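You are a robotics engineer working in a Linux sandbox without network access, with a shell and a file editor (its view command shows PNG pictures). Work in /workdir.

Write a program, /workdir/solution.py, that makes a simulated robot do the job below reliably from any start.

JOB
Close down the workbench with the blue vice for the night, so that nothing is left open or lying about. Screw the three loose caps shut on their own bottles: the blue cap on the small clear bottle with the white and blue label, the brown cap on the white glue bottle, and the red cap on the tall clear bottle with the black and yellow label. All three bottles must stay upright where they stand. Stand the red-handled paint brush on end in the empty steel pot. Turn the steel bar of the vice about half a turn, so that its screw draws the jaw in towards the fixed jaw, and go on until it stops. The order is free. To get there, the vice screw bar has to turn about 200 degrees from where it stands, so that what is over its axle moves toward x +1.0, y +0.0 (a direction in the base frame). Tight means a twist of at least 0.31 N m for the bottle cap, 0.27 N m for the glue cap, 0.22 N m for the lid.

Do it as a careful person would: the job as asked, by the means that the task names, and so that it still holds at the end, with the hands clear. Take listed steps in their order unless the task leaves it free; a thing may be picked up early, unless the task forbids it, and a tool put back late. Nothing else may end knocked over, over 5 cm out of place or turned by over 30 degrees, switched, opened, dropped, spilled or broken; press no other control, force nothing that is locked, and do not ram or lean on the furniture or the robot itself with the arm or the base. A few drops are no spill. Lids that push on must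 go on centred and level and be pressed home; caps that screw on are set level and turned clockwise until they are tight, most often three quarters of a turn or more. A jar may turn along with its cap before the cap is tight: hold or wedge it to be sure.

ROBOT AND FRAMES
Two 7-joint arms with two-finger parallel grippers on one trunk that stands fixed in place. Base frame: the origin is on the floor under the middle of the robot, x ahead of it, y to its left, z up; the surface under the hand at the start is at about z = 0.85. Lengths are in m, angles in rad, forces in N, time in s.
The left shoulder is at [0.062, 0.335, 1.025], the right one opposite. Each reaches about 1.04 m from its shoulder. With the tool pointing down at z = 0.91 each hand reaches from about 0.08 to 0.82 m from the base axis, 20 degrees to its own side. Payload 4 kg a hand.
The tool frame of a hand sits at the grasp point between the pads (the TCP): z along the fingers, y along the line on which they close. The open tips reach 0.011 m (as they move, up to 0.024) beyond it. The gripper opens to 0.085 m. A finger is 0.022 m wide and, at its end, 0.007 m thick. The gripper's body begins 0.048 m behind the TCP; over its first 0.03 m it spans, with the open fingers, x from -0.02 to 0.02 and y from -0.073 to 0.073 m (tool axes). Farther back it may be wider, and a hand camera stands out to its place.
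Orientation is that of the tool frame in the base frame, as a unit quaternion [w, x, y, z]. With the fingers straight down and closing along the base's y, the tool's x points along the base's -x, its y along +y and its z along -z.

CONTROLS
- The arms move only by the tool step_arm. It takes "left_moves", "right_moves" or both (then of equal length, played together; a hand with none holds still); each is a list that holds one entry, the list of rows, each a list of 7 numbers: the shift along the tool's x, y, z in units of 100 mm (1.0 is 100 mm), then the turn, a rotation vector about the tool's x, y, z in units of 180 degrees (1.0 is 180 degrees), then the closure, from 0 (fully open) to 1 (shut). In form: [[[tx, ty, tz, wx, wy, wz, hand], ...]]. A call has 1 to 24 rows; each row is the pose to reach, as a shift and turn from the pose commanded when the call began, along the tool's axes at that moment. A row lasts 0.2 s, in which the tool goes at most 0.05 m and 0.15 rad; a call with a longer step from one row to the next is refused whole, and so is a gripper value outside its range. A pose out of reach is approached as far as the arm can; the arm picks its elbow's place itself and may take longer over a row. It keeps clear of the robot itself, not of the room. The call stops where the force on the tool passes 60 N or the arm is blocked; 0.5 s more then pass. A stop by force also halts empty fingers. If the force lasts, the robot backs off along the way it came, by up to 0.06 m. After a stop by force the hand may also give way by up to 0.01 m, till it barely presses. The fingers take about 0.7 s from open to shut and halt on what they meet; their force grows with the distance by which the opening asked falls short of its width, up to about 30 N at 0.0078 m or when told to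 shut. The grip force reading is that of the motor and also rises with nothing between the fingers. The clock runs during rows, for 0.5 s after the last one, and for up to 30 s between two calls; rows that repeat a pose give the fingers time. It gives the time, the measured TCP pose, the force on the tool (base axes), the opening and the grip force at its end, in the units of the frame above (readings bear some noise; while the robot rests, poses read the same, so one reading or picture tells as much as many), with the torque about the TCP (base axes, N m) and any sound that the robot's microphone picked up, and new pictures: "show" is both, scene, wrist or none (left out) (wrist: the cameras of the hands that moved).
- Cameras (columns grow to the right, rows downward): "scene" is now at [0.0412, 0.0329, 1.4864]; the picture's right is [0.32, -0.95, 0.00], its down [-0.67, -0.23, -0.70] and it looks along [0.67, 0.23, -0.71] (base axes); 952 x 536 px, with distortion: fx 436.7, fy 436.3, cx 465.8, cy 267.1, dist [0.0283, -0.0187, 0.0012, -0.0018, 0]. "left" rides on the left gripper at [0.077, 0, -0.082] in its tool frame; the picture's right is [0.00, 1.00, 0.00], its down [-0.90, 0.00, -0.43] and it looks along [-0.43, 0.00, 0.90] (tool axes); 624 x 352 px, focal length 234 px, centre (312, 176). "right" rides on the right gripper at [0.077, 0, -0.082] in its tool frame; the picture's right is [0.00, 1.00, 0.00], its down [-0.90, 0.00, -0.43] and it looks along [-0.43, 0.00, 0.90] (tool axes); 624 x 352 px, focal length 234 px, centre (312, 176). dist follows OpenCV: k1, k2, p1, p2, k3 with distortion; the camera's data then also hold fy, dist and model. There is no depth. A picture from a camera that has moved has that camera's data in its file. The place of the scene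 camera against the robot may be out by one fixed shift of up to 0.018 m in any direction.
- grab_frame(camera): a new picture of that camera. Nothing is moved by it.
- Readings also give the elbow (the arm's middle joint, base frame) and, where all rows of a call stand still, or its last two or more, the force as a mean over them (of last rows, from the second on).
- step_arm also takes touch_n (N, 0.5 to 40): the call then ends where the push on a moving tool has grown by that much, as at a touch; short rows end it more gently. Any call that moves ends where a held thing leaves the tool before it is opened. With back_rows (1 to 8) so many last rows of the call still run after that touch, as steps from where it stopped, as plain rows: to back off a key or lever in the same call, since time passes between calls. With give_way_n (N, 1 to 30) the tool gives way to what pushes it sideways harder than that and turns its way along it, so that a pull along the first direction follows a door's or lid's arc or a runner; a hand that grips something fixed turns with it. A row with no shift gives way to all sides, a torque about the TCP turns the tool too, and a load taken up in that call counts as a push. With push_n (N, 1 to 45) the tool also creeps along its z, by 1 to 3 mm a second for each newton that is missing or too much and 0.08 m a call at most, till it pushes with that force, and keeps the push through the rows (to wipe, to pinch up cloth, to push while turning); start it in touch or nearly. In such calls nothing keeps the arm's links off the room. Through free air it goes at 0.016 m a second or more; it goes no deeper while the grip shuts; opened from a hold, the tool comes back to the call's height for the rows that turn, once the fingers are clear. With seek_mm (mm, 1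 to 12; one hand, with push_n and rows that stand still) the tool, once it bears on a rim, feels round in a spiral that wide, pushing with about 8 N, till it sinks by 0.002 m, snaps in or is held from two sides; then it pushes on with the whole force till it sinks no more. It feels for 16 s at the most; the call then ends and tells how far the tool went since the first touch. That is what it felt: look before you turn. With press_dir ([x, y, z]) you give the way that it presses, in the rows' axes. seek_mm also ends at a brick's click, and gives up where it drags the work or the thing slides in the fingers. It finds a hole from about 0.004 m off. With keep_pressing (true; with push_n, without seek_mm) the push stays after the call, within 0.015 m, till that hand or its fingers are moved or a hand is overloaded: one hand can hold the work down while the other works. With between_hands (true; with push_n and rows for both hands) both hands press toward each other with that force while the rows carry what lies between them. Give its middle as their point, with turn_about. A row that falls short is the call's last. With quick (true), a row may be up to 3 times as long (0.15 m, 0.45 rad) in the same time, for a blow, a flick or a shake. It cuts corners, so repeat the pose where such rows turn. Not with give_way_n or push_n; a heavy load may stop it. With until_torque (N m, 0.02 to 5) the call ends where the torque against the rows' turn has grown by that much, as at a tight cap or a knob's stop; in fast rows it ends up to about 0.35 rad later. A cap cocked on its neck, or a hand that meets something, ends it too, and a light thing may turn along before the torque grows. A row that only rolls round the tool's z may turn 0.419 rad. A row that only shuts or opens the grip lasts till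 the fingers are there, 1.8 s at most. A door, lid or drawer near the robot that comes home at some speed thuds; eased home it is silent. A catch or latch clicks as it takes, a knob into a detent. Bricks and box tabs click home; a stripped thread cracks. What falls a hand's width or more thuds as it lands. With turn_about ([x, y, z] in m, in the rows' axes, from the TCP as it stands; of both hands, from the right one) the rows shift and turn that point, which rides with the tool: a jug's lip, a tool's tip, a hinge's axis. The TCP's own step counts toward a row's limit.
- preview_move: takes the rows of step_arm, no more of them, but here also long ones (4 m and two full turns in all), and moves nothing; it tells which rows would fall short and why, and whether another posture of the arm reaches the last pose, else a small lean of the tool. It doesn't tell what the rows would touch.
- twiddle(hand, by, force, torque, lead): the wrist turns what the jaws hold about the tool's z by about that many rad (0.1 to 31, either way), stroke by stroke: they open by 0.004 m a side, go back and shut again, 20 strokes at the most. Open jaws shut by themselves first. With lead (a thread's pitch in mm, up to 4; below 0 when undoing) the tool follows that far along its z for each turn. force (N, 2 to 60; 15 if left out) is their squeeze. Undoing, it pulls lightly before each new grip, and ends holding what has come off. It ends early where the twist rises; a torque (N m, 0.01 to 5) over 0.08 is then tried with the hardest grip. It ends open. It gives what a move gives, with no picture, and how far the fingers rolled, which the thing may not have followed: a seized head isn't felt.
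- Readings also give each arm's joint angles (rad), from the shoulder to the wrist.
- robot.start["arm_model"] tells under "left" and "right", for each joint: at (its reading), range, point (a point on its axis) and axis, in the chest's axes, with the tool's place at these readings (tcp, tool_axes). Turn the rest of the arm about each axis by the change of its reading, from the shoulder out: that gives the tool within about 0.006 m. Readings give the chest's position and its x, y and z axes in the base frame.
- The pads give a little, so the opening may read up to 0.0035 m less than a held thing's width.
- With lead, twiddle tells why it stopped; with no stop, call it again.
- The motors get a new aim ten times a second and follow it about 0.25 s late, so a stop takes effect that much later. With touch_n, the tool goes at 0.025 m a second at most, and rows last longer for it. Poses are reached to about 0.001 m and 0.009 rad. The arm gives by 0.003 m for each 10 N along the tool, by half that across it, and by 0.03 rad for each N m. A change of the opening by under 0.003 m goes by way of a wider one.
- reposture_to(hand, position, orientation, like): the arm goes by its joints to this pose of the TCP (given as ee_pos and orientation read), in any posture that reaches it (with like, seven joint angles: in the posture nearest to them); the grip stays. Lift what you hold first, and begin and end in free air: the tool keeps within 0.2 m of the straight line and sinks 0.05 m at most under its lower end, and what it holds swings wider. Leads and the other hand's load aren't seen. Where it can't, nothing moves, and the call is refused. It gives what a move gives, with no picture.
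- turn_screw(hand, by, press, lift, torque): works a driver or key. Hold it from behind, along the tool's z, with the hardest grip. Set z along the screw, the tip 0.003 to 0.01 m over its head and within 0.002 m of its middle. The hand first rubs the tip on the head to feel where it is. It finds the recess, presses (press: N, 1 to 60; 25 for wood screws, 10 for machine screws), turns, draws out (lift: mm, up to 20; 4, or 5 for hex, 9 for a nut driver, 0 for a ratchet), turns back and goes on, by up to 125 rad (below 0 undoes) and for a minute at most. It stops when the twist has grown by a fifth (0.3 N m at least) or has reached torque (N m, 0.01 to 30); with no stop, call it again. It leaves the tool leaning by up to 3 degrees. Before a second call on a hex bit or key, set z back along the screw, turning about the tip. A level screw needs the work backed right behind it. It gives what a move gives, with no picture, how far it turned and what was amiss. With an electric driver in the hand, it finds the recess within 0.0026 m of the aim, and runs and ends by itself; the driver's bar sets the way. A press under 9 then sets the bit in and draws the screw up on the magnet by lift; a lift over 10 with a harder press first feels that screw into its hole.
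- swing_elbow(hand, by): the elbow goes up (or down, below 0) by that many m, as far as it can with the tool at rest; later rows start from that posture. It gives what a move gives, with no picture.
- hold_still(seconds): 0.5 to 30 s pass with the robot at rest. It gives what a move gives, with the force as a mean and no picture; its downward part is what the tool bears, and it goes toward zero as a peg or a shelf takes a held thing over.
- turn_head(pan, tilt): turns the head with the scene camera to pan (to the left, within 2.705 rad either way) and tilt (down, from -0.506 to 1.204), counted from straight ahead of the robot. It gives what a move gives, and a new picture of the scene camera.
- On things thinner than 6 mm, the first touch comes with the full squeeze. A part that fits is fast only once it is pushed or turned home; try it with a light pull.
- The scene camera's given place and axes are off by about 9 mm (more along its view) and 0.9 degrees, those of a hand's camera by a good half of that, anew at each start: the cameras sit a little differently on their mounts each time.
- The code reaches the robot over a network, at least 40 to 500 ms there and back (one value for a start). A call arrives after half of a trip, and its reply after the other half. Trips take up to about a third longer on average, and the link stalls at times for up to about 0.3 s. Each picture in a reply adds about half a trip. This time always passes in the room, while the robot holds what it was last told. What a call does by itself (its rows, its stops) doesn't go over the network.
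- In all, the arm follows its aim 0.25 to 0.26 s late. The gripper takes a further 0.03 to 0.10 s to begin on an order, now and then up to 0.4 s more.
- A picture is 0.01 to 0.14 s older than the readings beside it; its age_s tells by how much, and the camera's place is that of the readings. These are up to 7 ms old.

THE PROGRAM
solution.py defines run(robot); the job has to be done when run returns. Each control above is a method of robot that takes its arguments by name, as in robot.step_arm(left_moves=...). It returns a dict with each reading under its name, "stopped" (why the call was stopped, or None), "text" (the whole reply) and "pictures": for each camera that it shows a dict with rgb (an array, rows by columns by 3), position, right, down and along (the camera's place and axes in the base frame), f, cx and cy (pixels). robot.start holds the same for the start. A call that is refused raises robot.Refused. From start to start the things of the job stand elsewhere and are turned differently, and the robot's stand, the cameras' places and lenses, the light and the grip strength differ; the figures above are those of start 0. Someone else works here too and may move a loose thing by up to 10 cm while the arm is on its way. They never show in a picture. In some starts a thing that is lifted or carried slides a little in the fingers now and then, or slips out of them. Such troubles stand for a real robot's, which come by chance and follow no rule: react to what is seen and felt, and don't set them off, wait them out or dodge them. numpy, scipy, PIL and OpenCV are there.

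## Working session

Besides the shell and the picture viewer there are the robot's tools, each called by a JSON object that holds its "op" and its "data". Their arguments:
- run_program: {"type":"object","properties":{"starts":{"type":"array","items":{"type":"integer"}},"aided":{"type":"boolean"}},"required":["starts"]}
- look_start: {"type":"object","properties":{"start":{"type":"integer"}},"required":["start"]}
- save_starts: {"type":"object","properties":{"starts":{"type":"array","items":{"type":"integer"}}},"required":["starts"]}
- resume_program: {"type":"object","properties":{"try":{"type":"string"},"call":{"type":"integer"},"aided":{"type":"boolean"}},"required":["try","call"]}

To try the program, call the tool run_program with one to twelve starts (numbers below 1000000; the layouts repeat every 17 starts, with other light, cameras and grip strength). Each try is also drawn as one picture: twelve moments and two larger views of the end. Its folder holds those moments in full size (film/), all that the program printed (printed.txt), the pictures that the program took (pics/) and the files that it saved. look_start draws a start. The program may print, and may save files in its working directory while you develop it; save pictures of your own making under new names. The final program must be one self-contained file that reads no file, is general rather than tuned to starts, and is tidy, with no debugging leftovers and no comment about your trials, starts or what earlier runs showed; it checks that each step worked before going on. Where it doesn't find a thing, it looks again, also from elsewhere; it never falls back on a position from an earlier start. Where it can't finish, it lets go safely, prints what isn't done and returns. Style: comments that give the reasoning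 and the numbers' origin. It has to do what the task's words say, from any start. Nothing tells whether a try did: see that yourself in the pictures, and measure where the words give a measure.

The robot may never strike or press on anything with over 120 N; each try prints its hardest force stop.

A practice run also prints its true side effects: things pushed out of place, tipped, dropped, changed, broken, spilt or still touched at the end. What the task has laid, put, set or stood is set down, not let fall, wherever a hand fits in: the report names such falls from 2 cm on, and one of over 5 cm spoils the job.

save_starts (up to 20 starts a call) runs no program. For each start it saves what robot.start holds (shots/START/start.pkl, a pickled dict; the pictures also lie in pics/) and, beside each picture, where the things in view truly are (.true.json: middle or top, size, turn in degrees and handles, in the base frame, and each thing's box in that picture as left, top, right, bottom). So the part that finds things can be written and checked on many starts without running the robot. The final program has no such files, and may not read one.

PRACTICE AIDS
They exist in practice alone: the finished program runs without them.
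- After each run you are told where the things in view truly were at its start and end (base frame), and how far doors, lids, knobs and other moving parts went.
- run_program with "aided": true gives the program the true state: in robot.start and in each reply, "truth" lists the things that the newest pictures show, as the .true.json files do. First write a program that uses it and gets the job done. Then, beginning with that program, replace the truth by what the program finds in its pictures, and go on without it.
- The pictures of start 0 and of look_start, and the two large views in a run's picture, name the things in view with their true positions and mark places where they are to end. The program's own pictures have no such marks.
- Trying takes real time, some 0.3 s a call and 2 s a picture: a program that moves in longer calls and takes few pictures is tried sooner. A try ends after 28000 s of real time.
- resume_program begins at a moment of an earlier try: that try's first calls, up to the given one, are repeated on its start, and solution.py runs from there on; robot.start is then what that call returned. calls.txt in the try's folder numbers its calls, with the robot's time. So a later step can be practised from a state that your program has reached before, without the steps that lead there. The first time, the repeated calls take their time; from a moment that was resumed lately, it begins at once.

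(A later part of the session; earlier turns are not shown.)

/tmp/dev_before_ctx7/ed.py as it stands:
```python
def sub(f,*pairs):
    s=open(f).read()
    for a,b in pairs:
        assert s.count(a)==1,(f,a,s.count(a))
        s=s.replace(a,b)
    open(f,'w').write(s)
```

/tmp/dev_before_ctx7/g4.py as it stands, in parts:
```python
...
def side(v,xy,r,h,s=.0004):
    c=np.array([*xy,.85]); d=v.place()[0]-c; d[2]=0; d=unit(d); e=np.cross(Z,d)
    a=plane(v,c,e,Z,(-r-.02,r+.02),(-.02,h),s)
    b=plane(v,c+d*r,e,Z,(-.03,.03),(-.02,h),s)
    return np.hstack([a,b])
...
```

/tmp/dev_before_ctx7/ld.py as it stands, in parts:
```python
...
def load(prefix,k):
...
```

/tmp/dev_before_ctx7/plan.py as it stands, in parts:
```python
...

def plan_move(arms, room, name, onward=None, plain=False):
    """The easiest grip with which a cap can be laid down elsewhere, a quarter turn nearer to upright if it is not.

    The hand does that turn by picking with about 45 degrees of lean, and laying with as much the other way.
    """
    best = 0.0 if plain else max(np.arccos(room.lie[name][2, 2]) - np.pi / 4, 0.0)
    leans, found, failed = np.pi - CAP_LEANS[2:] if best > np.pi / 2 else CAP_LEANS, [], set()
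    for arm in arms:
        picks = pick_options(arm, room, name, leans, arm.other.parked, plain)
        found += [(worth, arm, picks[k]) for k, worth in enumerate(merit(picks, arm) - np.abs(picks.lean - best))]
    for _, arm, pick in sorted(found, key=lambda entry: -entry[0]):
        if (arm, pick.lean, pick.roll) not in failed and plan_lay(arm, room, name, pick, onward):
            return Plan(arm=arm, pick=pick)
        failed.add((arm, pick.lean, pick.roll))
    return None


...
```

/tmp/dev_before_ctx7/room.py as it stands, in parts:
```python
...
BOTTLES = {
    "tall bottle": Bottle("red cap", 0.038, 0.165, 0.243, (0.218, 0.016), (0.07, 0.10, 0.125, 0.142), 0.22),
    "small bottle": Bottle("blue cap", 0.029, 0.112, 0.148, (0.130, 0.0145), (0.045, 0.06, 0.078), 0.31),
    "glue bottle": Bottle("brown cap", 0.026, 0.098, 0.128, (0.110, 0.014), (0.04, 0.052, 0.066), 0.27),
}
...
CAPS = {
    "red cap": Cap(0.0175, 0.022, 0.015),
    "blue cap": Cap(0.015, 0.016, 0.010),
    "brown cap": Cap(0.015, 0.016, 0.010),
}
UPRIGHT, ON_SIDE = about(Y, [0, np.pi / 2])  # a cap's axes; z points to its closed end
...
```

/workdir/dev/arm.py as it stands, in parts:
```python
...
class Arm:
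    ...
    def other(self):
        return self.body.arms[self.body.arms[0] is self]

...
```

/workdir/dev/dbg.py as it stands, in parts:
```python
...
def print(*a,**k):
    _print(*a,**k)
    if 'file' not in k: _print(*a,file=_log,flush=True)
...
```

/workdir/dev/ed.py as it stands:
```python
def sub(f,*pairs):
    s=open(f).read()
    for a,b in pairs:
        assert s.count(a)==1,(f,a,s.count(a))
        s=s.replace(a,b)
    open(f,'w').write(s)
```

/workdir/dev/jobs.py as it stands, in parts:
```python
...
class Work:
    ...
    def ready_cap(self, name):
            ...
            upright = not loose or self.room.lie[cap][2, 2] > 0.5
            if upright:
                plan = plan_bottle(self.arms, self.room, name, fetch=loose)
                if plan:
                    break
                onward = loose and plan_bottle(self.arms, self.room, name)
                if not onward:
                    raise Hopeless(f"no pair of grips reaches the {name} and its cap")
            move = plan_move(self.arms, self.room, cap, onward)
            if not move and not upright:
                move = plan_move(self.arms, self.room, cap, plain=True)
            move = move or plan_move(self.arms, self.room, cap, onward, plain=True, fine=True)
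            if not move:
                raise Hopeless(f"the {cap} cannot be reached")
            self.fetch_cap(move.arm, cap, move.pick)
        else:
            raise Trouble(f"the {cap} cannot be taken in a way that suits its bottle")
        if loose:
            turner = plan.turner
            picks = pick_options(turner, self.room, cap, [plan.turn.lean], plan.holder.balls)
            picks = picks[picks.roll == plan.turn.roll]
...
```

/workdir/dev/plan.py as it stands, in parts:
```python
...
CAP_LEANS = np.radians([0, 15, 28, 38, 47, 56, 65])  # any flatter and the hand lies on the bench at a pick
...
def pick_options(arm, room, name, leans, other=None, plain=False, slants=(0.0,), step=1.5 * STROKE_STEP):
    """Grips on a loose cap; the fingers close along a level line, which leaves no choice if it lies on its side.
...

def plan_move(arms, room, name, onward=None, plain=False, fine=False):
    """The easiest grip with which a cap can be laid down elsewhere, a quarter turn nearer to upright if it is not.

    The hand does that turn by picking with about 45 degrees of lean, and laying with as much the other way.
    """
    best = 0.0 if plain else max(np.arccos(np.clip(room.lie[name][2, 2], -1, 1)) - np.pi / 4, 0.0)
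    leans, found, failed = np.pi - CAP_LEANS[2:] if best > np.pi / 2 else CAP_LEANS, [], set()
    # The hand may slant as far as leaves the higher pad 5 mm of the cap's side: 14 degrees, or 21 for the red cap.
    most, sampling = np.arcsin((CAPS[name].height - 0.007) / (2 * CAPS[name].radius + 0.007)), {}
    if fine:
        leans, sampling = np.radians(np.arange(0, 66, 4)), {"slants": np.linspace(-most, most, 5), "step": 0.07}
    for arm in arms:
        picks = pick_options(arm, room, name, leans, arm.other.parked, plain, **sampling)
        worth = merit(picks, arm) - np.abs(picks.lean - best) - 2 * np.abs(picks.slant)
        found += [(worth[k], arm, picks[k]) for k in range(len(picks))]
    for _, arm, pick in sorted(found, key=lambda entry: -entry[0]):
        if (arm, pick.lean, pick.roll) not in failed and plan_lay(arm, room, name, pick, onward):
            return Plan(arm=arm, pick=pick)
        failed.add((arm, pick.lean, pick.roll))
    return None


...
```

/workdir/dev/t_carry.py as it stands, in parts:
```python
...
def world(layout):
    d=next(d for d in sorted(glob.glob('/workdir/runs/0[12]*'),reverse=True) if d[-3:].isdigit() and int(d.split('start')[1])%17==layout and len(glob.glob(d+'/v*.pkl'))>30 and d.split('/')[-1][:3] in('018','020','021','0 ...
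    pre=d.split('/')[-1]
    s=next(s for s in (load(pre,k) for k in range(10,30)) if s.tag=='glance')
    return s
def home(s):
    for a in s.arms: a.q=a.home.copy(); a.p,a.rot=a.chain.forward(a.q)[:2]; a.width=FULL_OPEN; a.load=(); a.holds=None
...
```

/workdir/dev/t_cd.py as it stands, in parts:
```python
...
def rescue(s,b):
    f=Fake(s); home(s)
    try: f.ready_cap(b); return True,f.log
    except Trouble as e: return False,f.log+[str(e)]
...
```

```bash
cd /workdir/runs/050_start28; grep -v "^\[" log.txt | grep -n "RESCUE\|fetch_cap\|lay_cap\|lower\|ready_cap\|confirm .* cap\|MOVED\|stop:\|!" | cut -c1-190; cat ../../dev/bd0.txt
```

```text
21:      confirm brown cap 1v s=0.78/0.75 True err [ 0.5 -0.2]
24:      confirm brown cap 1v s=0.78/0.61 True err [0.2 0.3]
27:  fetch_cap ['brown cap'] t=84.9 real=54 v12 left [0.5704 0.1361 0.963 ] w 0.0305 None
28:    stop: 93.9 stopped in row 5 (left hand): the force on the tool changed by as much as was asked; the commanded pose now li 
29:  lower [] t=93.9 real=18 v12 left [0.6586 0.2547 0.8823] w 0.0305 -0.0006783255808985311
30:  lay_cap [] t=100.4 real=33 v12 left [0.3867 0.2795 1.3942] w 0.048 None
31:=== RESCUE brown cap
33:      confirm brown cap 1v s=0.79/0.77 True err [ 1.  -0.1]
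36:      confirm brown cap 1v s=0.79/0.63 True err [0.7 0.2]
39:  fetch_cap ['brown cap'] t=126.3 real=42 v17 left [0.6688 0.2316 0.9628] w 0.0303 None
40:    stop: 141.0 stopped in row 4 (left hand): the force on the tool changed by as much as was asked; the commanded pose now li 
41:  lower [] t=141.0 real=18 v17 left [0.3709 0.2602 0.8831] w 0.0303 0.00012167441910149179
42:  lay_cap [] t=148.2 real=55 v17 left [0.387  0.2795 1.3939] w 0.0478 None
43:      confirm brown cap 1v s=0.77/0.75 True err [ 0.9 -0. ]
46:      confirm brown cap 1v s=0.77/0.65 True err [ 0.4 -1. ]
49:  fetch_cap ['brown cap'] t=169.3 real=38 v19 left [0.3537 0.2392 0.9601] w 0.0293 None
50:  ready_cap ['glue bottle'] t=169.3 real=153 v19 sc 8.4 turn left yaw -141 lean 15 roll -180 stroke 80 gap 17 | hold yaw 1 lean 76 roll 0 h 0.066 in 0.016 gap 31
59:    stop: 207.7 stopped in row 9 (left hand): the force on the tool changed by as much as was asked; the commanded pose now li 
65:      confirm blue cap 1v s=0.78/0.63 True err [0.3 0.9]
68:      confirm blue cap 1v s=0.76/0.62 True err [0.1 0.6]
71:  fetch_cap ['blue cap'] t=284.2 real=27 v29 right [0.6672 0.1033 0.9375] w 0.0305 None
72:    stop: 297.4 stopped in row 5 (right hand): the force on the tool changed by as much as was asked; the commanded pose now l 
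73:  lower [] t=297.4 real=14 v29 right [0.8485 0.1357 0.8797] w 0.0305 0.0002179439460673338
74:  lay_cap [] t=311.5 real=29 v29 right [ 0.3761 -0.4269  1.3945] w 0.0486 None
75:=== RESCUE blue cap
77:      confirm blue cap 1v s=0.72/0.66 True err [1.  0.8]
80:      confirm blue cap 1v s=0.71/0.64 True err [0.7 0.5]
84:  fetch_cap ['blue cap'] t=336.9 real=22 v34 right [0.836  0.0884 0.937 ] w 0.031 None
85:    stop: 355.0 stopped in row 5 (right hand): the force on the tool changed by as much as was asked; the commanded pose now l 
86:  lower [] t=355.0 real=7 v34 right [0.3645 0.2444 0.8796] w 0.0303 0.00011794394606734482
87:  lay_cap [] t=364.7 real=35 v34 right [ 0.3767 -0.4269  1.3939] w 0.0484 None
88:      confirm blue cap 1v s=0.77/0.46 True err [ 0.4 -0.3]
91:      confirm blue cap 1v s=0.79/0.55 True err [ 0.4 -0. ]
94:  fetch_cap ['blue cap'] t=387.3 real=24 v36 left [0.3616 0.273  0.9602] w 0.0291 None
95:  ready_cap ['small bottle'] t=387.3 real=95 v36 sc 8.9 turn left yaw -35 lean 15 roll 0 stroke 100 gap 32 | hold yaw 98 lean 87 roll 0 h 0.078 in 0.016 gap 21
104:    stop: 412.1 stopped in row 4 (left hand): the force on the tool changed by as much as was asked; the commanded pose now li 
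105:    stop: 417.2 stopped in row 4 (left hand): it sank and bears again, or is held from two sides; the commanded pose is now th 
112:      confirm red cap 1v s=0.77/0.57 True err [ 0.9 -0.3]
115:      confirm red cap 1v s=0.80/0.64 True err [ 0.9 -0.1]
118:  fetch_cap ['red cap'] t=482.4 real=16 v46 left [0.7134 0.1621 0.9644] w 0.0373 None
119:    stop: 493.4 stopped in row 6 (left hand): the force on the tool changed by as much as was asked; the commanded pose now li 
120:  lower [] t=493.4 real=12 v46 left [0.7912 0.2522 0.8837] w 0.0373 -5.8169864153190254e-05
121:  lay_cap [] t=499.2 real=21 v46 left [0.3865 0.2795 1.3944] w 0.0532 None
122:=== RESCUE red cap
124:      confirm red cap 1v s=0.73/0.53 True err [ 1.  -0.4]
127:      confirm red cap 1v s=0.69/0.68 True err [ 1.3 -0.4]
130:  fetch_cap ['red cap'] t=516.2 real=15 v51 left [0.7712 0.2483 0.9636] w 0.0371 None
131:    stop: 534.1 stopped in row 4 (left hand): the force on the tool changed by as much as was asked; the commanded pose now li 
132:  lower [] t=534.1 real=10 v51 left [0.3737 0.258  0.8836] w 0.0371 -0.00015816986415317924
133:  lay_cap [] t=543.6 real=31 v51 left [0.3874 0.2785 1.3937] w 0.0526 None
134:      confirm red cap 1v s=0.77/0.44 True err [-0.4  1. ]
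137:      confirm red cap 1v s=0.79/0.40 True err [-0.4 -0.3]
140:  fetch_cap ['red cap'] t=567.3 real=22 v53 left [0.4063 0.2774 0.9492] w 0.0345 None
141:  ready_cap ['tall bottle'] t=567.3 real=74 v53 sc 8.2 turn left yaw 40 lean 38 roll 0 stroke 60 gap 38 | hold yaw 51 lean 87 roll -180 h 0.142 in 0.016 gap 21cat: ../../dev/bd0.txt: No such file or directory
```

```bash
cd /workdir/dev; ls t_bd2.py bd*.txt; export OMP_NUM_THREADS=1; python3 t_bd2.py 0 12 > bd0.txt 2>&1 & python3 t_bd2.py 1 12 > bd1.txt 2>&1; wait; cat bd0.txt bd1.txt
```

```text
t_bd2.py
0 False [ 0.83 -0.16  5.12] uv [0.45 0.03] out 0.79 ['FLOOR'] 0s
8 False [ 1.04 -0.12  1.4 ] uv [0.54 0.5 ] out 1.00 ['unreachable'] 0s
8 True [ 1.   -0.06  2.83] uv [0.47 0.51] out 0.97 ['drag', 'lay'] 8s
10 True [0.82 0.36 1.42] uv [0.44 0.46] out 0.76 ['drag'] 5s
14 False [ 0.69 -0.11  5.4 ] uv [0.31 0.04] out 0.66 ['FLOOR'] 0s
14 True [0.83 0.17 4.79] uv [0.45 0.32] out 0.79 ['drag'] 4s
14 False [ 0.76 -0.08  4.69] uv [0.38 0.07] out 0.74 ['FLOOR'] 0s
16 True [0.79 0.1  0.94] uv [0.41 0.3 ] out 0.76 ['drag'] 3s
104 108
1 True [0.96 0.23 5.96] uv [0.58 0.38] out 0.90 ['drag', 'lay'] 7s
1 True [0.9  0.16 4.95] uv [0.52 0.31] out 0.86 ['drag', 'lay'] 9s
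1 False [0.94 0.38 3.92] uv [0.56 0.53] out 0.88 ['unreachable'] 0s
5 False [ 0.69 -0.04  0.01] uv [0.27 0.05] out 0.70 ['FLOOR'] 0s
7 True [ 0.49 -0.05  1.35] uv [0.11 0.09] out 0.51 ['drag'] 8s
7 False [ 0.57 -0.09  5.76] uv [0.19 0.06] out 0.56 ['FLOOR'] 0s
9 False [ 0.75 -0.13  3.05] uv [0.37 0.07] out 0.72 ['FLOOR'] 0s
9 False [ 0.86 -0.08  5.22] uv [0.48 0.11] out 0.84 ['unreachable'] 1s
9 True [ 0.74 -0.08  4.43] uv [0.36 0.12] out 0.73 ['drag'] 5s
9 True [ 0.78 -0.04  0.83] uv [0.4  0.16] out 0.77 ['drag'] 8s
9 False [ 0.73 -0.13  4.79] uv [0.35 0.07] out 0.70 ['FLOOR'] 0s
13 False [ 0.55 -0.06  1.56] uv [0.17 0.03] out 0.56 ['FLOOR'] 0s
13 False [ 0.64 -0.02  3.46] uv [0.26 0.08] out 0.66 ['unreachable'] 1s
13 True [ 0.49 -0.    4.6 ] uv [0.11 0.1 ] out 0.54 ['drag'] 6s
15 True [0.93 0.26 3.69] uv [0.55 0.41] out 0.87 ['drag', 'lay'] 6s
15 False [ 0.67 -0.09  2.25] uv [0.29 0.06] out 0.66 ['FLOOR'] 0s
87 96
ls: cannot access 'bd*.txt': No such file or directory
```

```bash
cd /workdir/dev; python3 - <<'E'
from ed import sub
sub('plan.py',
('def plan_move(arms, room, name, onward=None, plain=False, fine=False):','def plan_move(arms, room, name, onward=None, plain=False):'),
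('''    best = 0.0 if plain else max(np.arccos(np.clip(room.lie[name][2, 2], -1, 1)) - np.pi / 4, 0.0)
    leans, found, failed = np.pi - CAP_LEANS[2:] if best > np.pi / 2 else CAP_LEANS, [], set()
    # The hand may slant as far as leaves the higher pad 5 mm of the cap's side: 14 degrees, or 21 for the red cap.
    most, sampling = np.arcsin((CAPS[name].height - 0.007) / (2 * CAPS[name].radius + 0.007)), {}
    if fine:
        leans, sampling = np.radians(np.arange(0, 66, 4)), {"slants": np.linspace(-most, most, 5), "step": 0.07}
    for arm in arms:
        picks = pick_options(arm, room, name, leans, arm.other.parked, plain, **sampling)
''','''    best = 0.0 if plain else max(np.arccos(np.clip(room.lie[name][2, 2], -1, 1)) - np.pi / 4, 0.0)
    choices, found, failed = {"leans": np.pi - CAP_LEANS[2:] if best > np.pi / 2 else CAP_LEANS}, [], set()
    if plain:
        # Few poses fit a tight place, so they are tried 4 degrees apart. The hand may slant as far as leaves
        # the higher pad 5 mm of the cap's side, while the lower finger, 7 mm thick, stays 2 mm off the bench.
        most, step = np.arcsin((CAPS[name].height - 0.007) / (2 * CAPS[name].radius + 0.007)), np.radians(4)
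        choices = {"leans": np.arange(0, CAP_LEANS[-1], step), "slants": np.linspace(-most, most, 5), "step": step}
    for arm in arms:
        picks = pick_options(arm, room, name, other=arm.other.parked, plain=plain, **choices)
'''))
sub('jobs.py',('''            if not move and not upright:
                move = plan_move(self.arms, self.room, cap, plain=True)
            move = move or plan_move(self.arms, self.room, cap, onward, plain=True, fine=True)
''','''            move = move or plan_move(self.arms, self.room, cap, onward, plain=True)
'''))
E
cat > t_n4.py <<'E'
from t_cd import *
import resource
res=[r for k in (0,1) for r in pickle.load(open(f'cd_{k}.pkl','rb'))]
bad=[r for r in res if r['at'] and (not r['ok'] or 'P' in r['log'][0])]; ok=0
for i,r in list(enumerate(bad))[int(sys.argv[1])::int(sys.argv[2])]:
    s=world(r['L']); n=BOTTLES[r['b']].cap; s.room.at=dict(r['at']); s.room.lie=dict.fromkeys(CAPS,UPRIGHT); s.room.lie[n]=r['lie']; home(s); t=time.time()
    out=rescue(s,r['b']); ok+=out[0]
    if r['ok']: print(i,r['log'][0],'%.0fs'%r['t'],'->',out[0],*out[1],'%.0fs'%(time.time()-t),flush=True)
print('ok',ok,'of',len(bad[int(sys.argv[1])::2]),'mem MB',resource.getrusage(0).ru_maxrss/1000)
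E
export OMP_NUM_THREADS=1; timeout 570 python3 t_n4.py 0 2 > n0.txt 2>&1 & timeout 570 python3 t_n4.py 1 2 > n1.txt 2>&1; wait; cat n0.txt n1.txt | sort -n | cut -c1-130
```

```text
1 rP0/g5 10s -> True rP0s0/g10 l142s0/g36 l56s0/g35 l15s0/g37 13s
5 lP0/g24 4s -> True lP0s0/g24 l47s0/g27 l56s0/g29 40s
7 lP0/g28 8s -> True lP0s0/g28 l56s0/g35 l28s0/g28 43s
9 lP15/g22 8s -> True lP20s0/g31 r47s0/g7 l0s0/g36 27s
11 lP0/g24 8s -> True lP0s0/g24 r38s0/g17 l28s0/g38 48s
17 lP47/g29 3s -> True lP44s0/g29 l56s0/g28 l38s0/g38 4s
19 lP0/g24 3s -> True lP0s0/g24 l47s0/g25 l38s0/g38 26s
25 rP0/g18 8s -> True rP0s0/g18 r65s0/g22 l28s0/g42 16s
27 lP0/g25 8s -> True lP0s0/g27 l65s0/g15 l0s0/g40 25s
33 lP0/g28 10s -> True lP0s0/g28 r47s0/g36 r15s0/g42 42s
35 lP0/g28 8s -> True lP0s0/g28 l65s0/g34 l47s0/g23 40s
41 lP15/g30 8s -> True lP4s0/g28 l56s0/g35 l0s0/g40 33s
45 lP15/g20 8s -> True lP20s0/g28 r47s0/g30 l15s0/g28 12s
47 rP0/g23 7s -> True rP0s0/g23 r65s0/g34 l0s0/g38 21s
49 lP0/g24 6s -> True lP0s0/g24 l47s0/g32 l28s0/g38 34s
55 rP28/g20 7s -> True lP24s0/g20 l56s0/g35 l15s0/g42 10s
57 lP38/g18 3s -> True lP32s0/g23 l47s0/g32 l47s0/g25 4s
59 lP15/g18 8s -> True lP16s0/g19 l65s0/g16 l15s0/g26 14s
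65 lP15/g26 6s -> True lP12s0/g26 l65s0/g19 l47s0/g38 25s
67 lP15/g10 8s -> True lP4s7/g18 r56s0/g34 l15s0/g42 8s
71 rP28/g7 6s -> True lP28s0/g9 r65s0/g28 l0s0/g40 8s
```

```bash
cd /workdir/dev; python3 - <<'E'
from ed import sub
sub('plan.py',
('def plan_move(arms, room, name, onward=None, plain=False):','def plan_move(arms, room, name, onward=None, step=None):'),
('''and laying with as much the other way.
    """
    best = 0.0 if plain else''','''and laying with as much the other way.
    With step, plain grips that many rad apart are tried instead.
    """
    best = 0.0 if step else'''),
('''    if plain:
        # Few poses fit a tight place, so they are tried 4 degrees apart. The hand may slant as far as leaves
        # the higher pad 5 mm of the cap's side, while the lower finger, 7 mm thick, stays 2 mm off the bench.
        most, step = np.arcsin((CAPS[name].height - 0.007) / (2 * CAPS[name].radius + 0.007)), np.radians(4)
        choices = {"leans": np.arange(0, CAP_LEANS[-1], step), "slants": np.linspace(-most, most, 5), "step": step}
    for arm in arms:
        picks = pick_options(arm, room, name, other=arm.other.parked, plain=plain, **choices)
''','''    if step:
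        # The lower finger, 7 mm thick, stays 2 mm off the bench, and the higher one needs 5 mm of the cap's side.
        most = np.arcsin((CAPS[name].height - 0.007) / (2 * CAPS[name].radius + 0.007))
        choices = dict(leans=np.arange(0, CAP_LEANS[-1], step), plain=True, slants=np.linspace(-most, most, 5), step=step)
    for arm in arms:
        picks = pick_options(arm, room, name, other=arm.other.parked, **choices)
'''),
('''choices, found, failed = {"leans": np.pi - CAP_LEANS[2:] if best > np.pi / 2 else CAP_LEANS}, [], set()''','''choices, found, failed = dict(leans=np.pi - CAP_LEANS[2:] if best > np.pi / 2 else CAP_LEANS), [], set()'''),
('''        choices = dict(leans=np.arange(0, CAP_LEANS[-1], step), plain=True, slants=np.linspace(-most, most, 5), step=step)
''','''        leans, slants = np.arange(0, CAP_LEANS[-1], step), np.linspace(-most, most, 5)
        choices = dict(leans=leans, plain=True, slants=slants, step=step)
'''))
sub('jobs.py',('''            move = plan_move(self.arms, self.room, cap, onward)
            move = move or plan_move(self.arms, self.room, cap, onward, plain=True)
''','''            # A proper grip if one fits, else a plain one. Few poses fit a tight place, so the last search is fine.
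            moves = (plan_move(self.arms, self.room, cap, onward, step) for step in (None, *np.radians([15, 4])))
            move = next(filter(None, moves), None)
'''))
E
sed -n 148,218p plan.py; export OMP_NUM_THREADS=1; timeout 560 python3 t_n4.py 0 2 > n0.txt 2>&1 & timeout 560 python3 t_n4.py 1 2 > n1.txt 2>&1; wait; cat n0.txt n1.txt | sort -n | cut -c1-100 | awk '{print $1,$2,$3,$5,$6,$NF}' | tr '\n' ';'; tail -n1 n0.txt n1.txt
```

```text
    return backed(p - share * 0.11 * (rot[..., 2, :1] > 0) * rot[..., 2] * (1, 1, 0), rot, share)


def pick_options(arm, room, name, leans, other=None, plain=False, slants=(0.0,), step=1.5 * STROKE_STEP):
    """Grips on a loose cap; the fingers close along a level line, which leaves no choice if it lies on its side.

    A plain grip takes no notice of how the cap lies, and may slant. That gets it out of a tight place, but no further.
    """
    cap, (rim, axes) = CAPS[name], room.cap_frame(name, plain)
    yaws = bearings(arm.chain, rim, step) if plain or room.stands(name) else [0.0]
    options = Options().times(yaw=yaws, lean=leans, roll=(0.0, np.pi), slant=slants, plain=[plain])
    options = options[(options.lean > 0) | (options.roll == 0)]
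    options.rot = axes @ attitude(options.yaw, options.lean, options.roll, options.slant)
    options.p = cap_pose(cap, rim, options.rot, options.lean, axes[:, 2])
    hand, touch = hand_balls(2 * cap.radius + CAP_PLAY), (name, "bench")
    options = postures(arm.chain, room, options, hand, touch, other)
    way = [backed(options.p, options.rot, share) for share in (0.33, 0.67, 1.0)]
    return extend(arm.chain, room, options, way, hand, touch, other)


def plan_lay(arm, room, name, pick, onward=None):
    """A free spot and a pose for laying down a cap that was taken with pick.

    A cap that is held from its open end can only be laid on its side. One that is not upright must be fit
    for a quarter turn where it is laid, an upright one for the grip that the plan onward wants, if there is one.
    """
    def grips(arm, room, like, plain=False, slant=0.0):
        options = pick_options(arm, room, name, [like.lean], arm.other.parked, plain, [slant])
        options = options[(options.roll == like.roll) & (options.gap > 0.01)]
        return options[np.argsort(exposure(arm.chain, room, pick.end, options.end) - merit(options, arm))]

    lies = [UPRIGHT] if pick.lean < np.pi / 2 else about(Z, np.arange(12) * np.pi / 6) @ ON_SIDE
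    for spot, lie in product(free_spots(room, name)[:25], lies):
        lays = grips(arm, room.changed(name, spot, lie), pick, pick.plain, pick.slant)
        for k in np.sort(np.unique(lays.yaw, return_index=True)[1])[:8 if pick.plain else 1]:
            laid = about(Z, lays.yaw[k] - pick.yaw) @ room.lie[name] if pick.plain else lie
            after = room.changed(name, spot, laid)
            if laid[2, 2] < 0.5:
                fit = plan_move([arm, arm.other], after, name)
            else:
                fit = not onward or len(grips(onward.turner, after, onward.turn))
            if fit:
                return Plan(place=spot, lie=laid, pose=lays[k])
    return None


def plan_move(arms, room, name, onward=None, step=None):
    """The easiest grip with which a cap can be laid down elsewhere, a quarter turn nearer to upright if it is not.

    The hand does that turn by picking with about 45 degrees of lean, and laying with as much the other way.
    With step, plain grips that many rad apart are tried instead.
    """
    best = 0.0 if step else max(np.arccos(np.clip(room.lie[name][2, 2], -1, 1)) - np.pi / 4, 0.0)
    choices, found, failed = dict(leans=np.pi - CAP_LEANS[2:] if best > np.pi / 2 else CAP_LEANS), [], set()
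    if step:
        # The lower finger, 7 mm thick, stays 2 mm off the bench, and the higher one needs 5 mm of the cap's side.
        most = np.arcsin((CAPS[name].height - 0.007) / (2 * CAPS[name].radius + 0.007))
        leans, slants = np.arange(0, CAP_LEANS[-1], step), np.linspace(-most, most, 5)
        choices = dict(leans=leans, plain=True, slants=slants, step=step)
    for arm in arms:
        picks = pick_options(arm, room, name, other=arm.other.parked, **choices)
        worth = merit(picks, arm) - np.abs(picks.lean - best) - 2 * np.abs(picks.slant)
        found += [(worth[k], arm, picks[k]) for k in range(len(picks))]
    for _, arm, pick in sorted(found, key=lambda entry: -entry[0]):
        if (arm, pick.lean, pick.roll) not in failed and plan_lay(arm, room, name, pick, onward):
            return Plan(arm=arm, pick=pick)
        failed.add((arm, pick.lean, pick.roll))
    return None


def hold_pose(bottle, xy, rot, height, inset):
0 lP0/g28 9s True lP0s0/g28 9s;ok 49 of mem MB 448.656;ok 55 of mem MB 483.948;1 rP0/g5 10s True rP0s7/g10 8s;2 lP0/g28 9s True lP0s0/g28 8s;4 lP0/g24 5s True lP0s0/g24 5s;5 lP0/g24 4s True lP0s0/g24 5s;7 lP0/g28 8s True lP0s0/g28 8s;9 lP15/g22 8s True lP15s0/g22 7s;10 lP0/g24 8s True lP0s0/g24 8s;11 lP0/g24 8s True lP0s0/g24 8s;12 lP0/g24 9s True lP0s0/g24 8s;14 rP15/g4 12s True rP0s7/g7 11s;16 lP0/g27 4s True lP0s0/g27 5s;17 lP47/g29 3s True lP45s0/g26 3s;19 lP0/g24 3s True lP0s0/g24 4s;20 lP15/g22 3s True lP15s0/g22 3s;22 lP0/g28 10s True lP0s0/g28 10s;24 lP0/g13 9s True lP0s0/g13 8s;25 rP0/g18 8s True rP0s0/g18 7s;27 lP0/g25 8s True lP0s0/g25 7s;28 lP0/g20 7s True lP0s0/g20 6s;30 lP0/g22 7s True lP0s0/g22 7s;32 lP28/g25 10s True lP30s0/g25 8s;33 lP0/g28 10s True lP0s0/g28 9s;34 lP0/g13 10s True lP0s0/g13 8s;35 lP0/g28 8s True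 lP0s0/g28 8s;36 lP0/g15 7s True lP0s0/g15 7s;40 lP0/g20 8s True lP0s0/g20 8s;41 lP15/g30 8s True lP15s0/g30 8s;44 lP0/g24 3s True lP0s0/g24 4s;45 lP15/g20 8s True lP15s0/g20 7s;46 lP47/g4 7s True lP45s0/g4 7s;47 rP0/g23 7s True rP0s0/g23 7s;49 lP0/g24 6s True lP0s0/g24 7s;50 lP0/g24 7s True lP0s0/g24 8s;52 lP28/g17 6s True lP30s0/g21 6s;54 rP28/g30 8s True lP0s-14/g32 9s;55 rP28/g20 7s True rP30s0/g20 7s;56 lP15/g26 4s True lP15s0/g26 5s;57 lP38/g18 3s True lP30s0/g14 3s;58 lP15/g26 3s True lP15s0/g26 3s;59 lP15/g18 8s True lP15s0/g18 9s;60 lP0/g25 8s True lP0s0/g25 10s;62 lP28/g16 8s True lP30s0/g16 9s;64 lP15/g14 7s True lP0s7/g23 7s;65 lP15/g26 6s True lP15s0/g26 7s;66 rP15/g26 5s True rP15s0/g26 5s;67 lP15/g10 8s True lP15s0/g10 8s;68 lP0/g6 7s True lP0s0/g6 7s;70 lP15/g23 6s True lP15s0/g23 6s;71 rP28/g7 6s True rP30s0/g7 7s;73 lP0/g24 3s True lP0s0/g24 4s;74 lP0/g17 3s True lP0s0/g17 3s;76 lP15/g30 9s True lP0s7/g30 11s;77 lP0/g28 9s True lP0s0/g28 11s;78 lP28/g20 6s True lP30s0/g22 8s;80 lP15/g26 1s True lP15s0/g26 1s;81 lP0/g24 2s True lP0s0/g24 3s;82 lP0/g28 8s True lP0s0/g28 9s;83 lP0/g28 4s True lP0s0/g28 5s;84 lP28/g10 3s True lP30s7/g15 3s;85 lP0/g24 3s True lP0s0/g24 4s;86 lP28/g9 8s True rP30s-7/g12 8s;88 lP0/g24 5s True lP0s0/g24 6s;89 rP0/g16 5s True rP0s0/g16 5s;90 lP28/g13 7s True lP30s0/g13 6s;93 lP15/g26 9s True lP15s0/g26 9s;94 lP47/g21 8s True lP45s0/g29 7s;95 lP0/g24 8s True lP0s0/g24 9s;96 lP0/g27 8s True lP0s0/g27 8s;97 lP15/g5 7s True lP15s14/g8 7s;98 lP0/g4 8s True rP0s-7/g11 8s;99 lP0/g28 7s True lP0s0/g28 6s;100 lP0/g28 7s True lP0s0/g28 7s;101 lP38/g28 3s True lP45s0/g29 3s;102 lP15/g21 3s True lP15s0/g21 3s;103 lP56/g31 3s True rP60s0/g23 3s;104 lP0/g24 3s True lP0s0/g24 4s;105 lP28/g22 11s True lP30s0/g22 9s;106 lP0/g28 16s True lP0s0/g28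 15s;107 lP28/g17 8s True lP30s0/g17 7s;109 lP0/g24 5s True lP0s0/g24 5s;110 lP0/g24 4s True lP0s0/g24 5s;111 lP0/g24 5s True lP0s0/g24 6s;113 lP15/g23 9s True lP15s0/g23 8s;114 lP15/g26 12s True lP15s0/g26 11s;==> n0.txt <==
ok 55 of 58 mem MB 483.948

==> n1.txt <==
ok 49 of 57 mem MB 448.656
```

```bash
cd /workdir/dev; python3 build.py head kin room plan arm cam find eyes jobs; wc -l ../solution.py; awk 'length>120' ../solution.py; python3 unused.py; grep -in "truth\|pickle\|open(" ../solution.py; cp ../solution.py final_v5.py; mkdir -p bak11; cp head.py kin.py room.py plan.py arm.py cam.py find.py eyes.py jobs.py bak11/; diff final_v4.py final_v5.py | grep -c '^[<>]'
```

```text
2370 ../solution.py
def run
[]
55
```

{"op": "run_program", "data": {"starts": [236]}}

```text
start 236: the program ran to its end; ended at 500 s after 311 calls; force stops 0; side effects: none; picture: runs/051_start236/film.png
truly, at the start (base frame, m): alcohol bottle middle [0.612, 0.343, 0.924], turned -137.0 degrees; round glue bottle middle [0.313, 0.18, 0.914], turned -42.0 degrees; sugar soap bottle middle [0.646, 0.472, 0.971], turned 5.0 degrees; paint brush middle [0.523, 0.016, 0.856], turned 123.0 degrees; brush pot middle [0.916, 0.2, 0.89], turned -145.0 degrees; vice screw bar middle [0.38, -0.149, 0.896], turned to 200.0 degrees (shut 0.0, open 200.0); vice jaw middle [0.38, -0.074, 0.92], slid to 0.0033 (shut 0.0, open 0.08); wood stain tin middle [0.45, 0.425, 0.909], turned -10.0 degrees; glue cap middle [0.464, 0.12, 0.858], turned -90.0 degrees; lid middle [0.75, 0.445, 1.023], turned -10.0 degrees; bottle cap middle [0.554, 0.12, 0.858], turned -90.0 degrees
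truly, at the end (base frame, m): alcohol bottle middle [0.611, 0.343, 0.924], turned -136.0 degrees; round glue bottle middle [0.313, 0.179, 0.914], turned -42.0 degrees; sugar soap bottle middle [0.645, 0.47, 0.971], turned 4.0 degrees; paint brush middle [0.901, 0.19, 0.924], turned 34.0 degrees; brush pot middle [0.916, 0.2, 0.89], turned -145.0 degrees; vice screw bar middle [0.38, -0.145, 0.896], turned to -0.0 degrees (shut 0.0, open 200.0); glue cap middle [0.313, 0.179, 0.974], turned 116.0 degrees; lid middle [0.645, 0.47, 1.086], turned 24.0 degrees
truly, parts that move: vice screw bar turns from 0 (shut) to 200 (open) degrees: 200 at the start, -0 to 200 on the way, -0 at the end; vice jaw slides from 0 (shut) to 80 (open) mm: 3.3 at the start, -0 to 3.3 on the way, -0 at the end; left side bench drawer slides from 0 (shut) to 385 (open) mm: 0 at the start, 0 to 0 on the way, 0 at the end
Done closing the glue bottle: tight at 0.44 N m after 263 degrees.
Done closing the small bottle: tight at 0.53 N m after 263 degrees.
Done closing the tall bottle: tight at 0.42 N m after 266 degrees.
Done standing the brush in the pot: it stands on end.
Done closing the vice: at its stop after 199 degrees.
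All five jobs are done.
```

{"op": "run_program", "data": {"starts": [237,238,239,240,241,242]}}

```text
start 237: the program ran to its end; ended at 584 s after 313 calls; force stops 0; side effects: none; picture: runs/052_start237/film.png
truly, at the start (base frame, m): alcohol bottle middle [0.662, 0.201, 0.924], turned -177.0 degrees; round glue bottle middle [0.501, 0.097, 0.914], turned 174.0 degrees; sugar soap bottle middle [0.862, 0.092, 0.971], turned -77.0 degrees; paint brush middle [0.81, -0.065, 0.856], turned 100.0 degrees; brush pot middle [0.719, 0.004, 0.89], turned -175.0 degrees; foam model stand middle [1.565, -1.512, 0.943], turned -90.0 degrees; vice screw bar middle [0.38, -0.198, 0.896], turned to 200.0 degrees (shut 0.0, open 200.0); vice jaw middle [0.38, -0.124, 0.92], slid to 0.0033 (shut 0.0, open 0.08); wood stain tin middle [0.45, 0.375, 0.909], turned -10.0 degrees; glue cap middle [0.604, 0.07, 0.858], turned -90.0 degrees
truly, at the end (base frame, m): alcohol bottle middle [0.665, 0.201, 0.924], turned 180.0 degrees; round glue bottle middle [0.501, 0.098, 0.914], turned 175.0 degrees; sugar soap bottle middle [0.862, 0.093, 0.971], turned -76.0 degrees; paint brush middle [0.702, -0.001, 0.923], turned 18.0 degrees; brush pot middle [0.719, 0.004, 0.89], turned -175.0 degrees; foam model stand middle [1.565, -1.512, 0.943], turned -90.0 degrees; vice screw bar middle [0.38, -0.195, 0.896], turned to -0.0 degrees (shut 0.0, open 200.0)
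truly, parts that move: vice screw bar turns from 0 (shut) to 200 (open) degrees: 200 at the start, -0 to 200 on the way, -0 at the end; vice jaw slides from 0 (shut) to 80 (open) mm: 3.3 at the start, -0 to 3.3 on the way, -0 at the end; left side bench drawer slides from 0 (shut) to 385 (open) mm: 0 at the start, 0 to 0 on the way, 0 at the end
Done closing the glue bottle: tight at 0.47 N m after 263 degrees.
Done closing the small bottle: tight at 0.48 N m after 262 degrees.
Done closing the tall bottle: tight at 0.39 N m after 263 degrees.
Done standing the brush in the pot: it stands on end.
Done closing the vice: at its stop after 199 degrees.
All five jobs are done.

start 238: the program ran to its end; ended at 533 s after 298 calls; force stops 0; side effects: none; picture: runs/052_start238/film.png
truly, at the start (base frame, m): alcohol bottle middle [0.608, 0.326, 0.924], turned -96.0 degrees; round glue bottle middle [0.333, 0.087, 0.914], turned 128.0 degrees; sugar soap bottle middle [0.878, 0.257, 0.971], turned -116.0 degrees; paint brush middle [0.568, -0.082, 0.856], turned -150.0 degrees; brush pot middle [0.887, -0.064, 0.89], turned 179.0 degrees; foam model stand middle [1.565, -1.512, 0.943], turned -90.0 degrees; vice screw bar middle [0.38, -0.198, 0.896], turned to 200.0 degrees (shut 0.0, open 200.0); vice jaw middle [0.38, -0.124, 0.92], slid to 0.0033 (shut 0.0, open 0.08); wood stain tin middle [0.45, 0.375, 0.909], turned -10.0 degrees; glue cap middle [0.544, 0.07, 0.858], turned -90.0 degrees
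truly, at the end (base frame, m): alcohol bottle middle [0.608, 0.326, 0.924], turned -96.0 degrees; round glue bottle middle [0.333, 0.088, 0.914], turned 128.0 degrees; sugar soap bottle middle [0.878, 0.258, 0.971], turned -116.0 degrees; paint brush middle [0.888, -0.063, 0.931], turned 62.0 degrees; brush pot middle [0.887, -0.064, 0.89], turned 179.0 degrees; foam model stand middle [1.565, -1.512, 0.943], turned -90.0 degrees; vice screw bar middle [0.38, -0.195, 0.896], turned to -0.0 degrees (shut 0.0, open 200.0)
truly, parts that move: vice screw bar turns from 0 (shut) to 200 (open) degrees: 200 at the start, -0 to 200 on the way, -0 at the end; vice jaw slides from 0 (shut) to 80 (open) mm: 3.3 at the start, -0 to 3.3 on the way, -0 at the end; left side bench drawer slides from 0 (shut) to 385 (open) mm: 0 at the start, 0 to 0 on the way, 0 at the end
Done closing the glue bottle: tight at 0.45 N m after 263 degrees.
Done closing the small bottle: tight at 0.51 N m after 263 degrees.
Done closing the tall bottle: tight at 0.38 N m after 269 degrees.
Done standing the brush in the pot: it stands on end.
Done closing the vice: at its stop after 199 degrees.
All five jobs are done.

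start 239: the program ran to its end; ended at 560 s after 346 calls; force stops 0; side effects: none; picture: runs/052_start239/film.png
truly, at the start (base frame, m): alcohol bottle middle [0.605, 0.334, 0.924], turned 117.0 degrees; round glue bottle middle [0.651, 0.236, 0.914], turned -54.0 degrees; sugar soap bottle middle [0.824, 0.322, 0.971], turned 31.0 degrees; paint brush middle [0.634, 0.029, 0.856], turned -152.0 degrees; brush pot middle [0.962, 0.282, 0.89], turned 165.0 degrees; foam model stand middle [1.564, -1.463, 0.943], turned -90.0 degrees; vice screw bar middle [0.38, -0.149, 0.896], turned to 200.0 degrees (shut 0.0, open 200.0); vice jaw middle [0.38, -0.074, 0.92], slid to 0.0033 (shut 0.0, open 0.08); wood stain tin middle [0.45, 0.425, 0.909], turned -10.0 degrees; glue cap middle [0.593, 0.12, 0.858], turned -90.0 degrees
truly, at the end (base frame, m): alcohol bottle middle [0.606, 0.333, 0.924], turned 117.0 degrees; round glue bottle middle [0.654, 0.233, 0.914], turned -45.0 degrees; sugar soap bottle middle [0.827, 0.324, 0.971], turned 31.0 degrees; paint brush middle [0.975, 0.293, 0.924], turned -137.0 degrees; brush pot middle [0.962, 0.282, 0.89], turned 165.0 degrees; foam model stand middle [1.564, -1.463, 0.943], turned -90.0 degrees; vice screw bar middle [0.38, -0.145, 0.896], turned to -0.0 degrees (shut 0.0, open 200.0)
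truly, parts that move: vice screw bar turns from 0 (shut) to 200 (open) degrees: 200 at the start, -0 to 200 on the way, -0 at the end; vice jaw slides from 0 (shut) to 80 (open) mm: 3.3 at the start, -0 to 3.3 on the way, -0 at the end; left side bench drawer slides from 0 (shut) to 385 (open) mm: 0 at the start, 0 to 0 on the way, 0 at the end
Done closing the glue bottle: tight at 0.44 N m after 264 degrees.
Done closing the small bottle: tight at 0.45 N m after 322 degrees.
Done closing the tall bottle: tight at 0.40 N m after 308 degrees.
Done standing the brush in the pot: it stands on end.
Done closing the vice: at its stop after 199 degrees.
All five jobs are done.

start 240: the program ran to its end; ended at 501 s after 275 calls; force stops 0; side effects: none; picture: runs/052_start240/film.png
truly, at the start (base frame, m): alcohol bottle middle [0.503, 0.249, 0.924], turned 59.0 degrees; round glue bottle middle [0.269, 0.291, 0.914], turned 0.0 degrees; sugar soap bottle middle [0.737, 0.246, 0.971], turned -110.0 degrees; paint brush middle [0.571, 0.011, 0.856], turned -153.0 degrees; brush pot middle [0.838, 0.204, 0.89], turned 82.0 degrees; vice screw bar middle [0.38, -0.149, 0.896], turned to 200.0 degrees (shut 0.0, open 200.0); vice jaw middle [0.38, -0.074, 0.92], slid to 0.0033 (shut 0.0, open 0.08); wood stain tin middle [0.45, 0.425, 0.909], turned -10.0 degrees; glue cap middle [0.413, 0.12, 0.858], turned -90.0 degrees; bottle cap middle [0.503, 0.12, 0.858], turned -90.0 degrees; lid middle [0.593, 0.12, 0.861], turned -90.0 degrees
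truly, at the end (base frame, m): alcohol bottle middle [0.503, 0.248, 0.924], turned 59.0 degrees; round glue bottle middle [0.269, 0.29, 0.914], turned -1.0 degrees; sugar soap bottle middle [0.737, 0.246, 0.971], turned -109.0 degrees; paint brush middle [0.845, 0.22, 0.924], turned -114.0 degrees; brush pot middle [0.838, 0.204, 0.89], turned 82.0 degrees; foam model stand middle [1.564, -1.463, 0.943], turned -90.0 degrees; vice screw bar middle [0.38, -0.145, 0.896], turned to -0.0 degrees (shut 0.0, open 200.0); bottle cap middle [0.503, 0.248, 0.994], turned 41.0 degrees; glue cap middle [0.269, 0.29, 0.974], turned 23.0 degrees
truly, parts that move: vice screw bar turns from 0 (shut) to 200 (open) degrees: 200 at the start, -0 to 200 on the way, -0 at the end; vice jaw slides from 0 (shut) to 80 (open) mm: 3.3 at the start, -0 to 3.3 on the way, -0 at the end; left side bench drawer slides from 0 (shut) to 385 (open) mm: 0 at the start, 0 to 0 on the way, 0 at the end
Done closing the glue bottle: tight at 0.46 N m after 263 degrees.
Done closing the small bottle: tight at 0.50 N m after 263 degrees.
Done closing the tall bottle: tight at 0.37 N m after 263 degrees.
Done standing the brush in the pot: it stands on end.
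Done closing the vice: at its stop after 201 degrees.
All five jobs are done.

start 241: the program ran to its end; ended at 643 s after 348 calls; force stops 0; side effects: none; picture: runs/052_start241/film.png
truly, at the start (base frame, m): alcohol bottle middle [0.643, 0.362, 0.924], turned -124.0 degrees; round glue bottle middle [0.368, 0.234, 0.914], turned 0.0 degrees; sugar soap bottle middle [0.95, 0.198, 0.971], turned -72.0 degrees; paint brush middle [0.539, 0.022, 0.856], turned -144.0 degrees; brush pot middle [0.818, 0.044, 0.89], turned -119.0 degrees; foam model stand middle [1.564, -1.463, 0.943], turned -90.0 degrees; vice screw bar middle [0.38, -0.149, 0.896], turned to 200.0 degrees (shut 0.0, open 200.0); vice jaw middle [0.38, -0.074, 0.92], slid to 0.0033 (shut 0.0, open 0.08); glue cap middle [0.6, 0.12, 0.858], turned -90.0 degrees; wood stain tin middle [0.45, 0.425, 0.909], turned -10.0 degrees; bottle cap middle [0.69, 0.12, 0.858], turned -90.0 degrees
truly, at the end (base frame, m): alcohol bottle middle [0.642, 0.362, 0.924], turned -124.0 degrees; round glue bottle middle [0.367, 0.235, 0.914], turned 1.0 degrees; sugar soap bottle middle [0.952, 0.201, 0.971], turned -67.0 degrees; paint brush middle [0.804, 0.034, 0.924], turned 36.0 degrees; brush pot middle [0.818, 0.044, 0.89], turned -119.0 degrees; foam model stand middle [1.564, -1.463, 0.943], turned -90.0 degrees; vice screw bar middle [0.38, -0.145, 0.896], turned to -0.0 degrees (shut 0.0, open 200.0); glue cap middle [0.367, 0.235, 0.974], turned 2.0 degrees
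truly, parts that move: vice screw bar turns from 0 (shut) to 200 (open) degrees: 200 at the start, -0 to 200 on the way, -0 at the end; vice jaw slides from 0 (shut) to 80 (open) mm: 3.3 at the start, -0 to 3.3 on the way, -0 at the end; left side bench drawer slides from 0 (shut) to 385 (open) mm: 0 at the start, 0 to 0 on the way, 0 at the end
Done closing the glue bottle: tight at 0.45 N m after 263 degrees.
Done closing the small bottle: tight at 0.48 N m after 260 degrees.
Done closing the tall bottle: tight at 0.37 N m after 262 degrees.
While standing the brush in the pot: the left arm was stopped on its way: stopped (left hand): the held thing left the tool; the commanded pose is now the measured one.
While standing the brush in the pot: the brush is not quite as it was seen before.
While standing the brush in the pot: the brush has slipped out of the fingers.
Done standing the brush in the pot: it stands on end.
Done closing the vice: at its stop after 198 degrees.
All five jobs are done.

start 242: the program ran to its end; ended at 599 s after 343 calls; force stops 0; side effects: none; picture: runs/052_start242/film.png
truly, at the start (base frame, m): alcohol bottle middle [0.649, 0.464, 0.924], turned -175.0 degrees; round glue bottle middle [0.326, 0.169, 0.914], turned 150.0 degrees; sugar soap bottle middle [0.802, 0.342, 0.971], turned -70.0 degrees; paint brush middle [0.861, 0.14, 0.856], turned -172.0 degrees; brush pot middle [0.706, 0.213, 0.89], turned 92.0 degrees; vice screw bar middle [0.38, -0.148, 0.896], turned to 200.0 degrees (shut 0.0, open 200.0); vice jaw middle [0.38, -0.074, 0.92], slid to 0.0033 (shut 0.0, open 0.08); wood stain tin middle [0.45, 0.425, 0.909], turned -10.0 degrees; glue cap middle [0.565, 0.12, 0.858], turned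 -90.0 degrees
truly, at the end (base frame, m): alcohol bottle middle [0.648, 0.464, 0.924], turned -175.0 degrees; round glue bottle middle [0.326, 0.169, 0.914], turned 150.0 degrees; sugar soap bottle middle [0.802, 0.342, 0.971], turned -70.0 degrees; paint brush middle [0.714, 0.229, 0.924], turned -115.0 degrees; brush pot middle [0.706, 0.213, 0.89], turned 92.0 degrees; foam model stand middle [1.565, -1.462, 0.943], turned -90.0 degrees; vice screw bar middle [0.38, -0.145, 0.896], turned to -0.0 degrees (shut 0.0, open 200.0); glue cap middle [0.326, 0.169, 0.974], turned 16.0 degrees
truly, parts that move: vice screw bar turns from 0 (shut) to 200 (open) degrees: 200 at the start, -0 to 200 on the way, -0 at the end; vice jaw slides from 0 (shut) to 80 (open) mm: 3.3 at the start, -0 to 3.3 on the way, -0 at the end; left side bench drawer slides from 0 (shut) to 385 (open) mm: 0 at the start, 0 to 0 on the way, 0 at the end
Done closing the glue bottle: tight at 0.51 N m after 267 degrees.
Done closing the small bottle: tight at 0.51 N m after 262 degrees.
Done closing the tall bottle: tight at 0.43 N m after 265 degrees.
Done standing the brush in the pot: it stands on end.
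Done closing the vice: at its stop after 202 degrees.
All five jobs are done.
```

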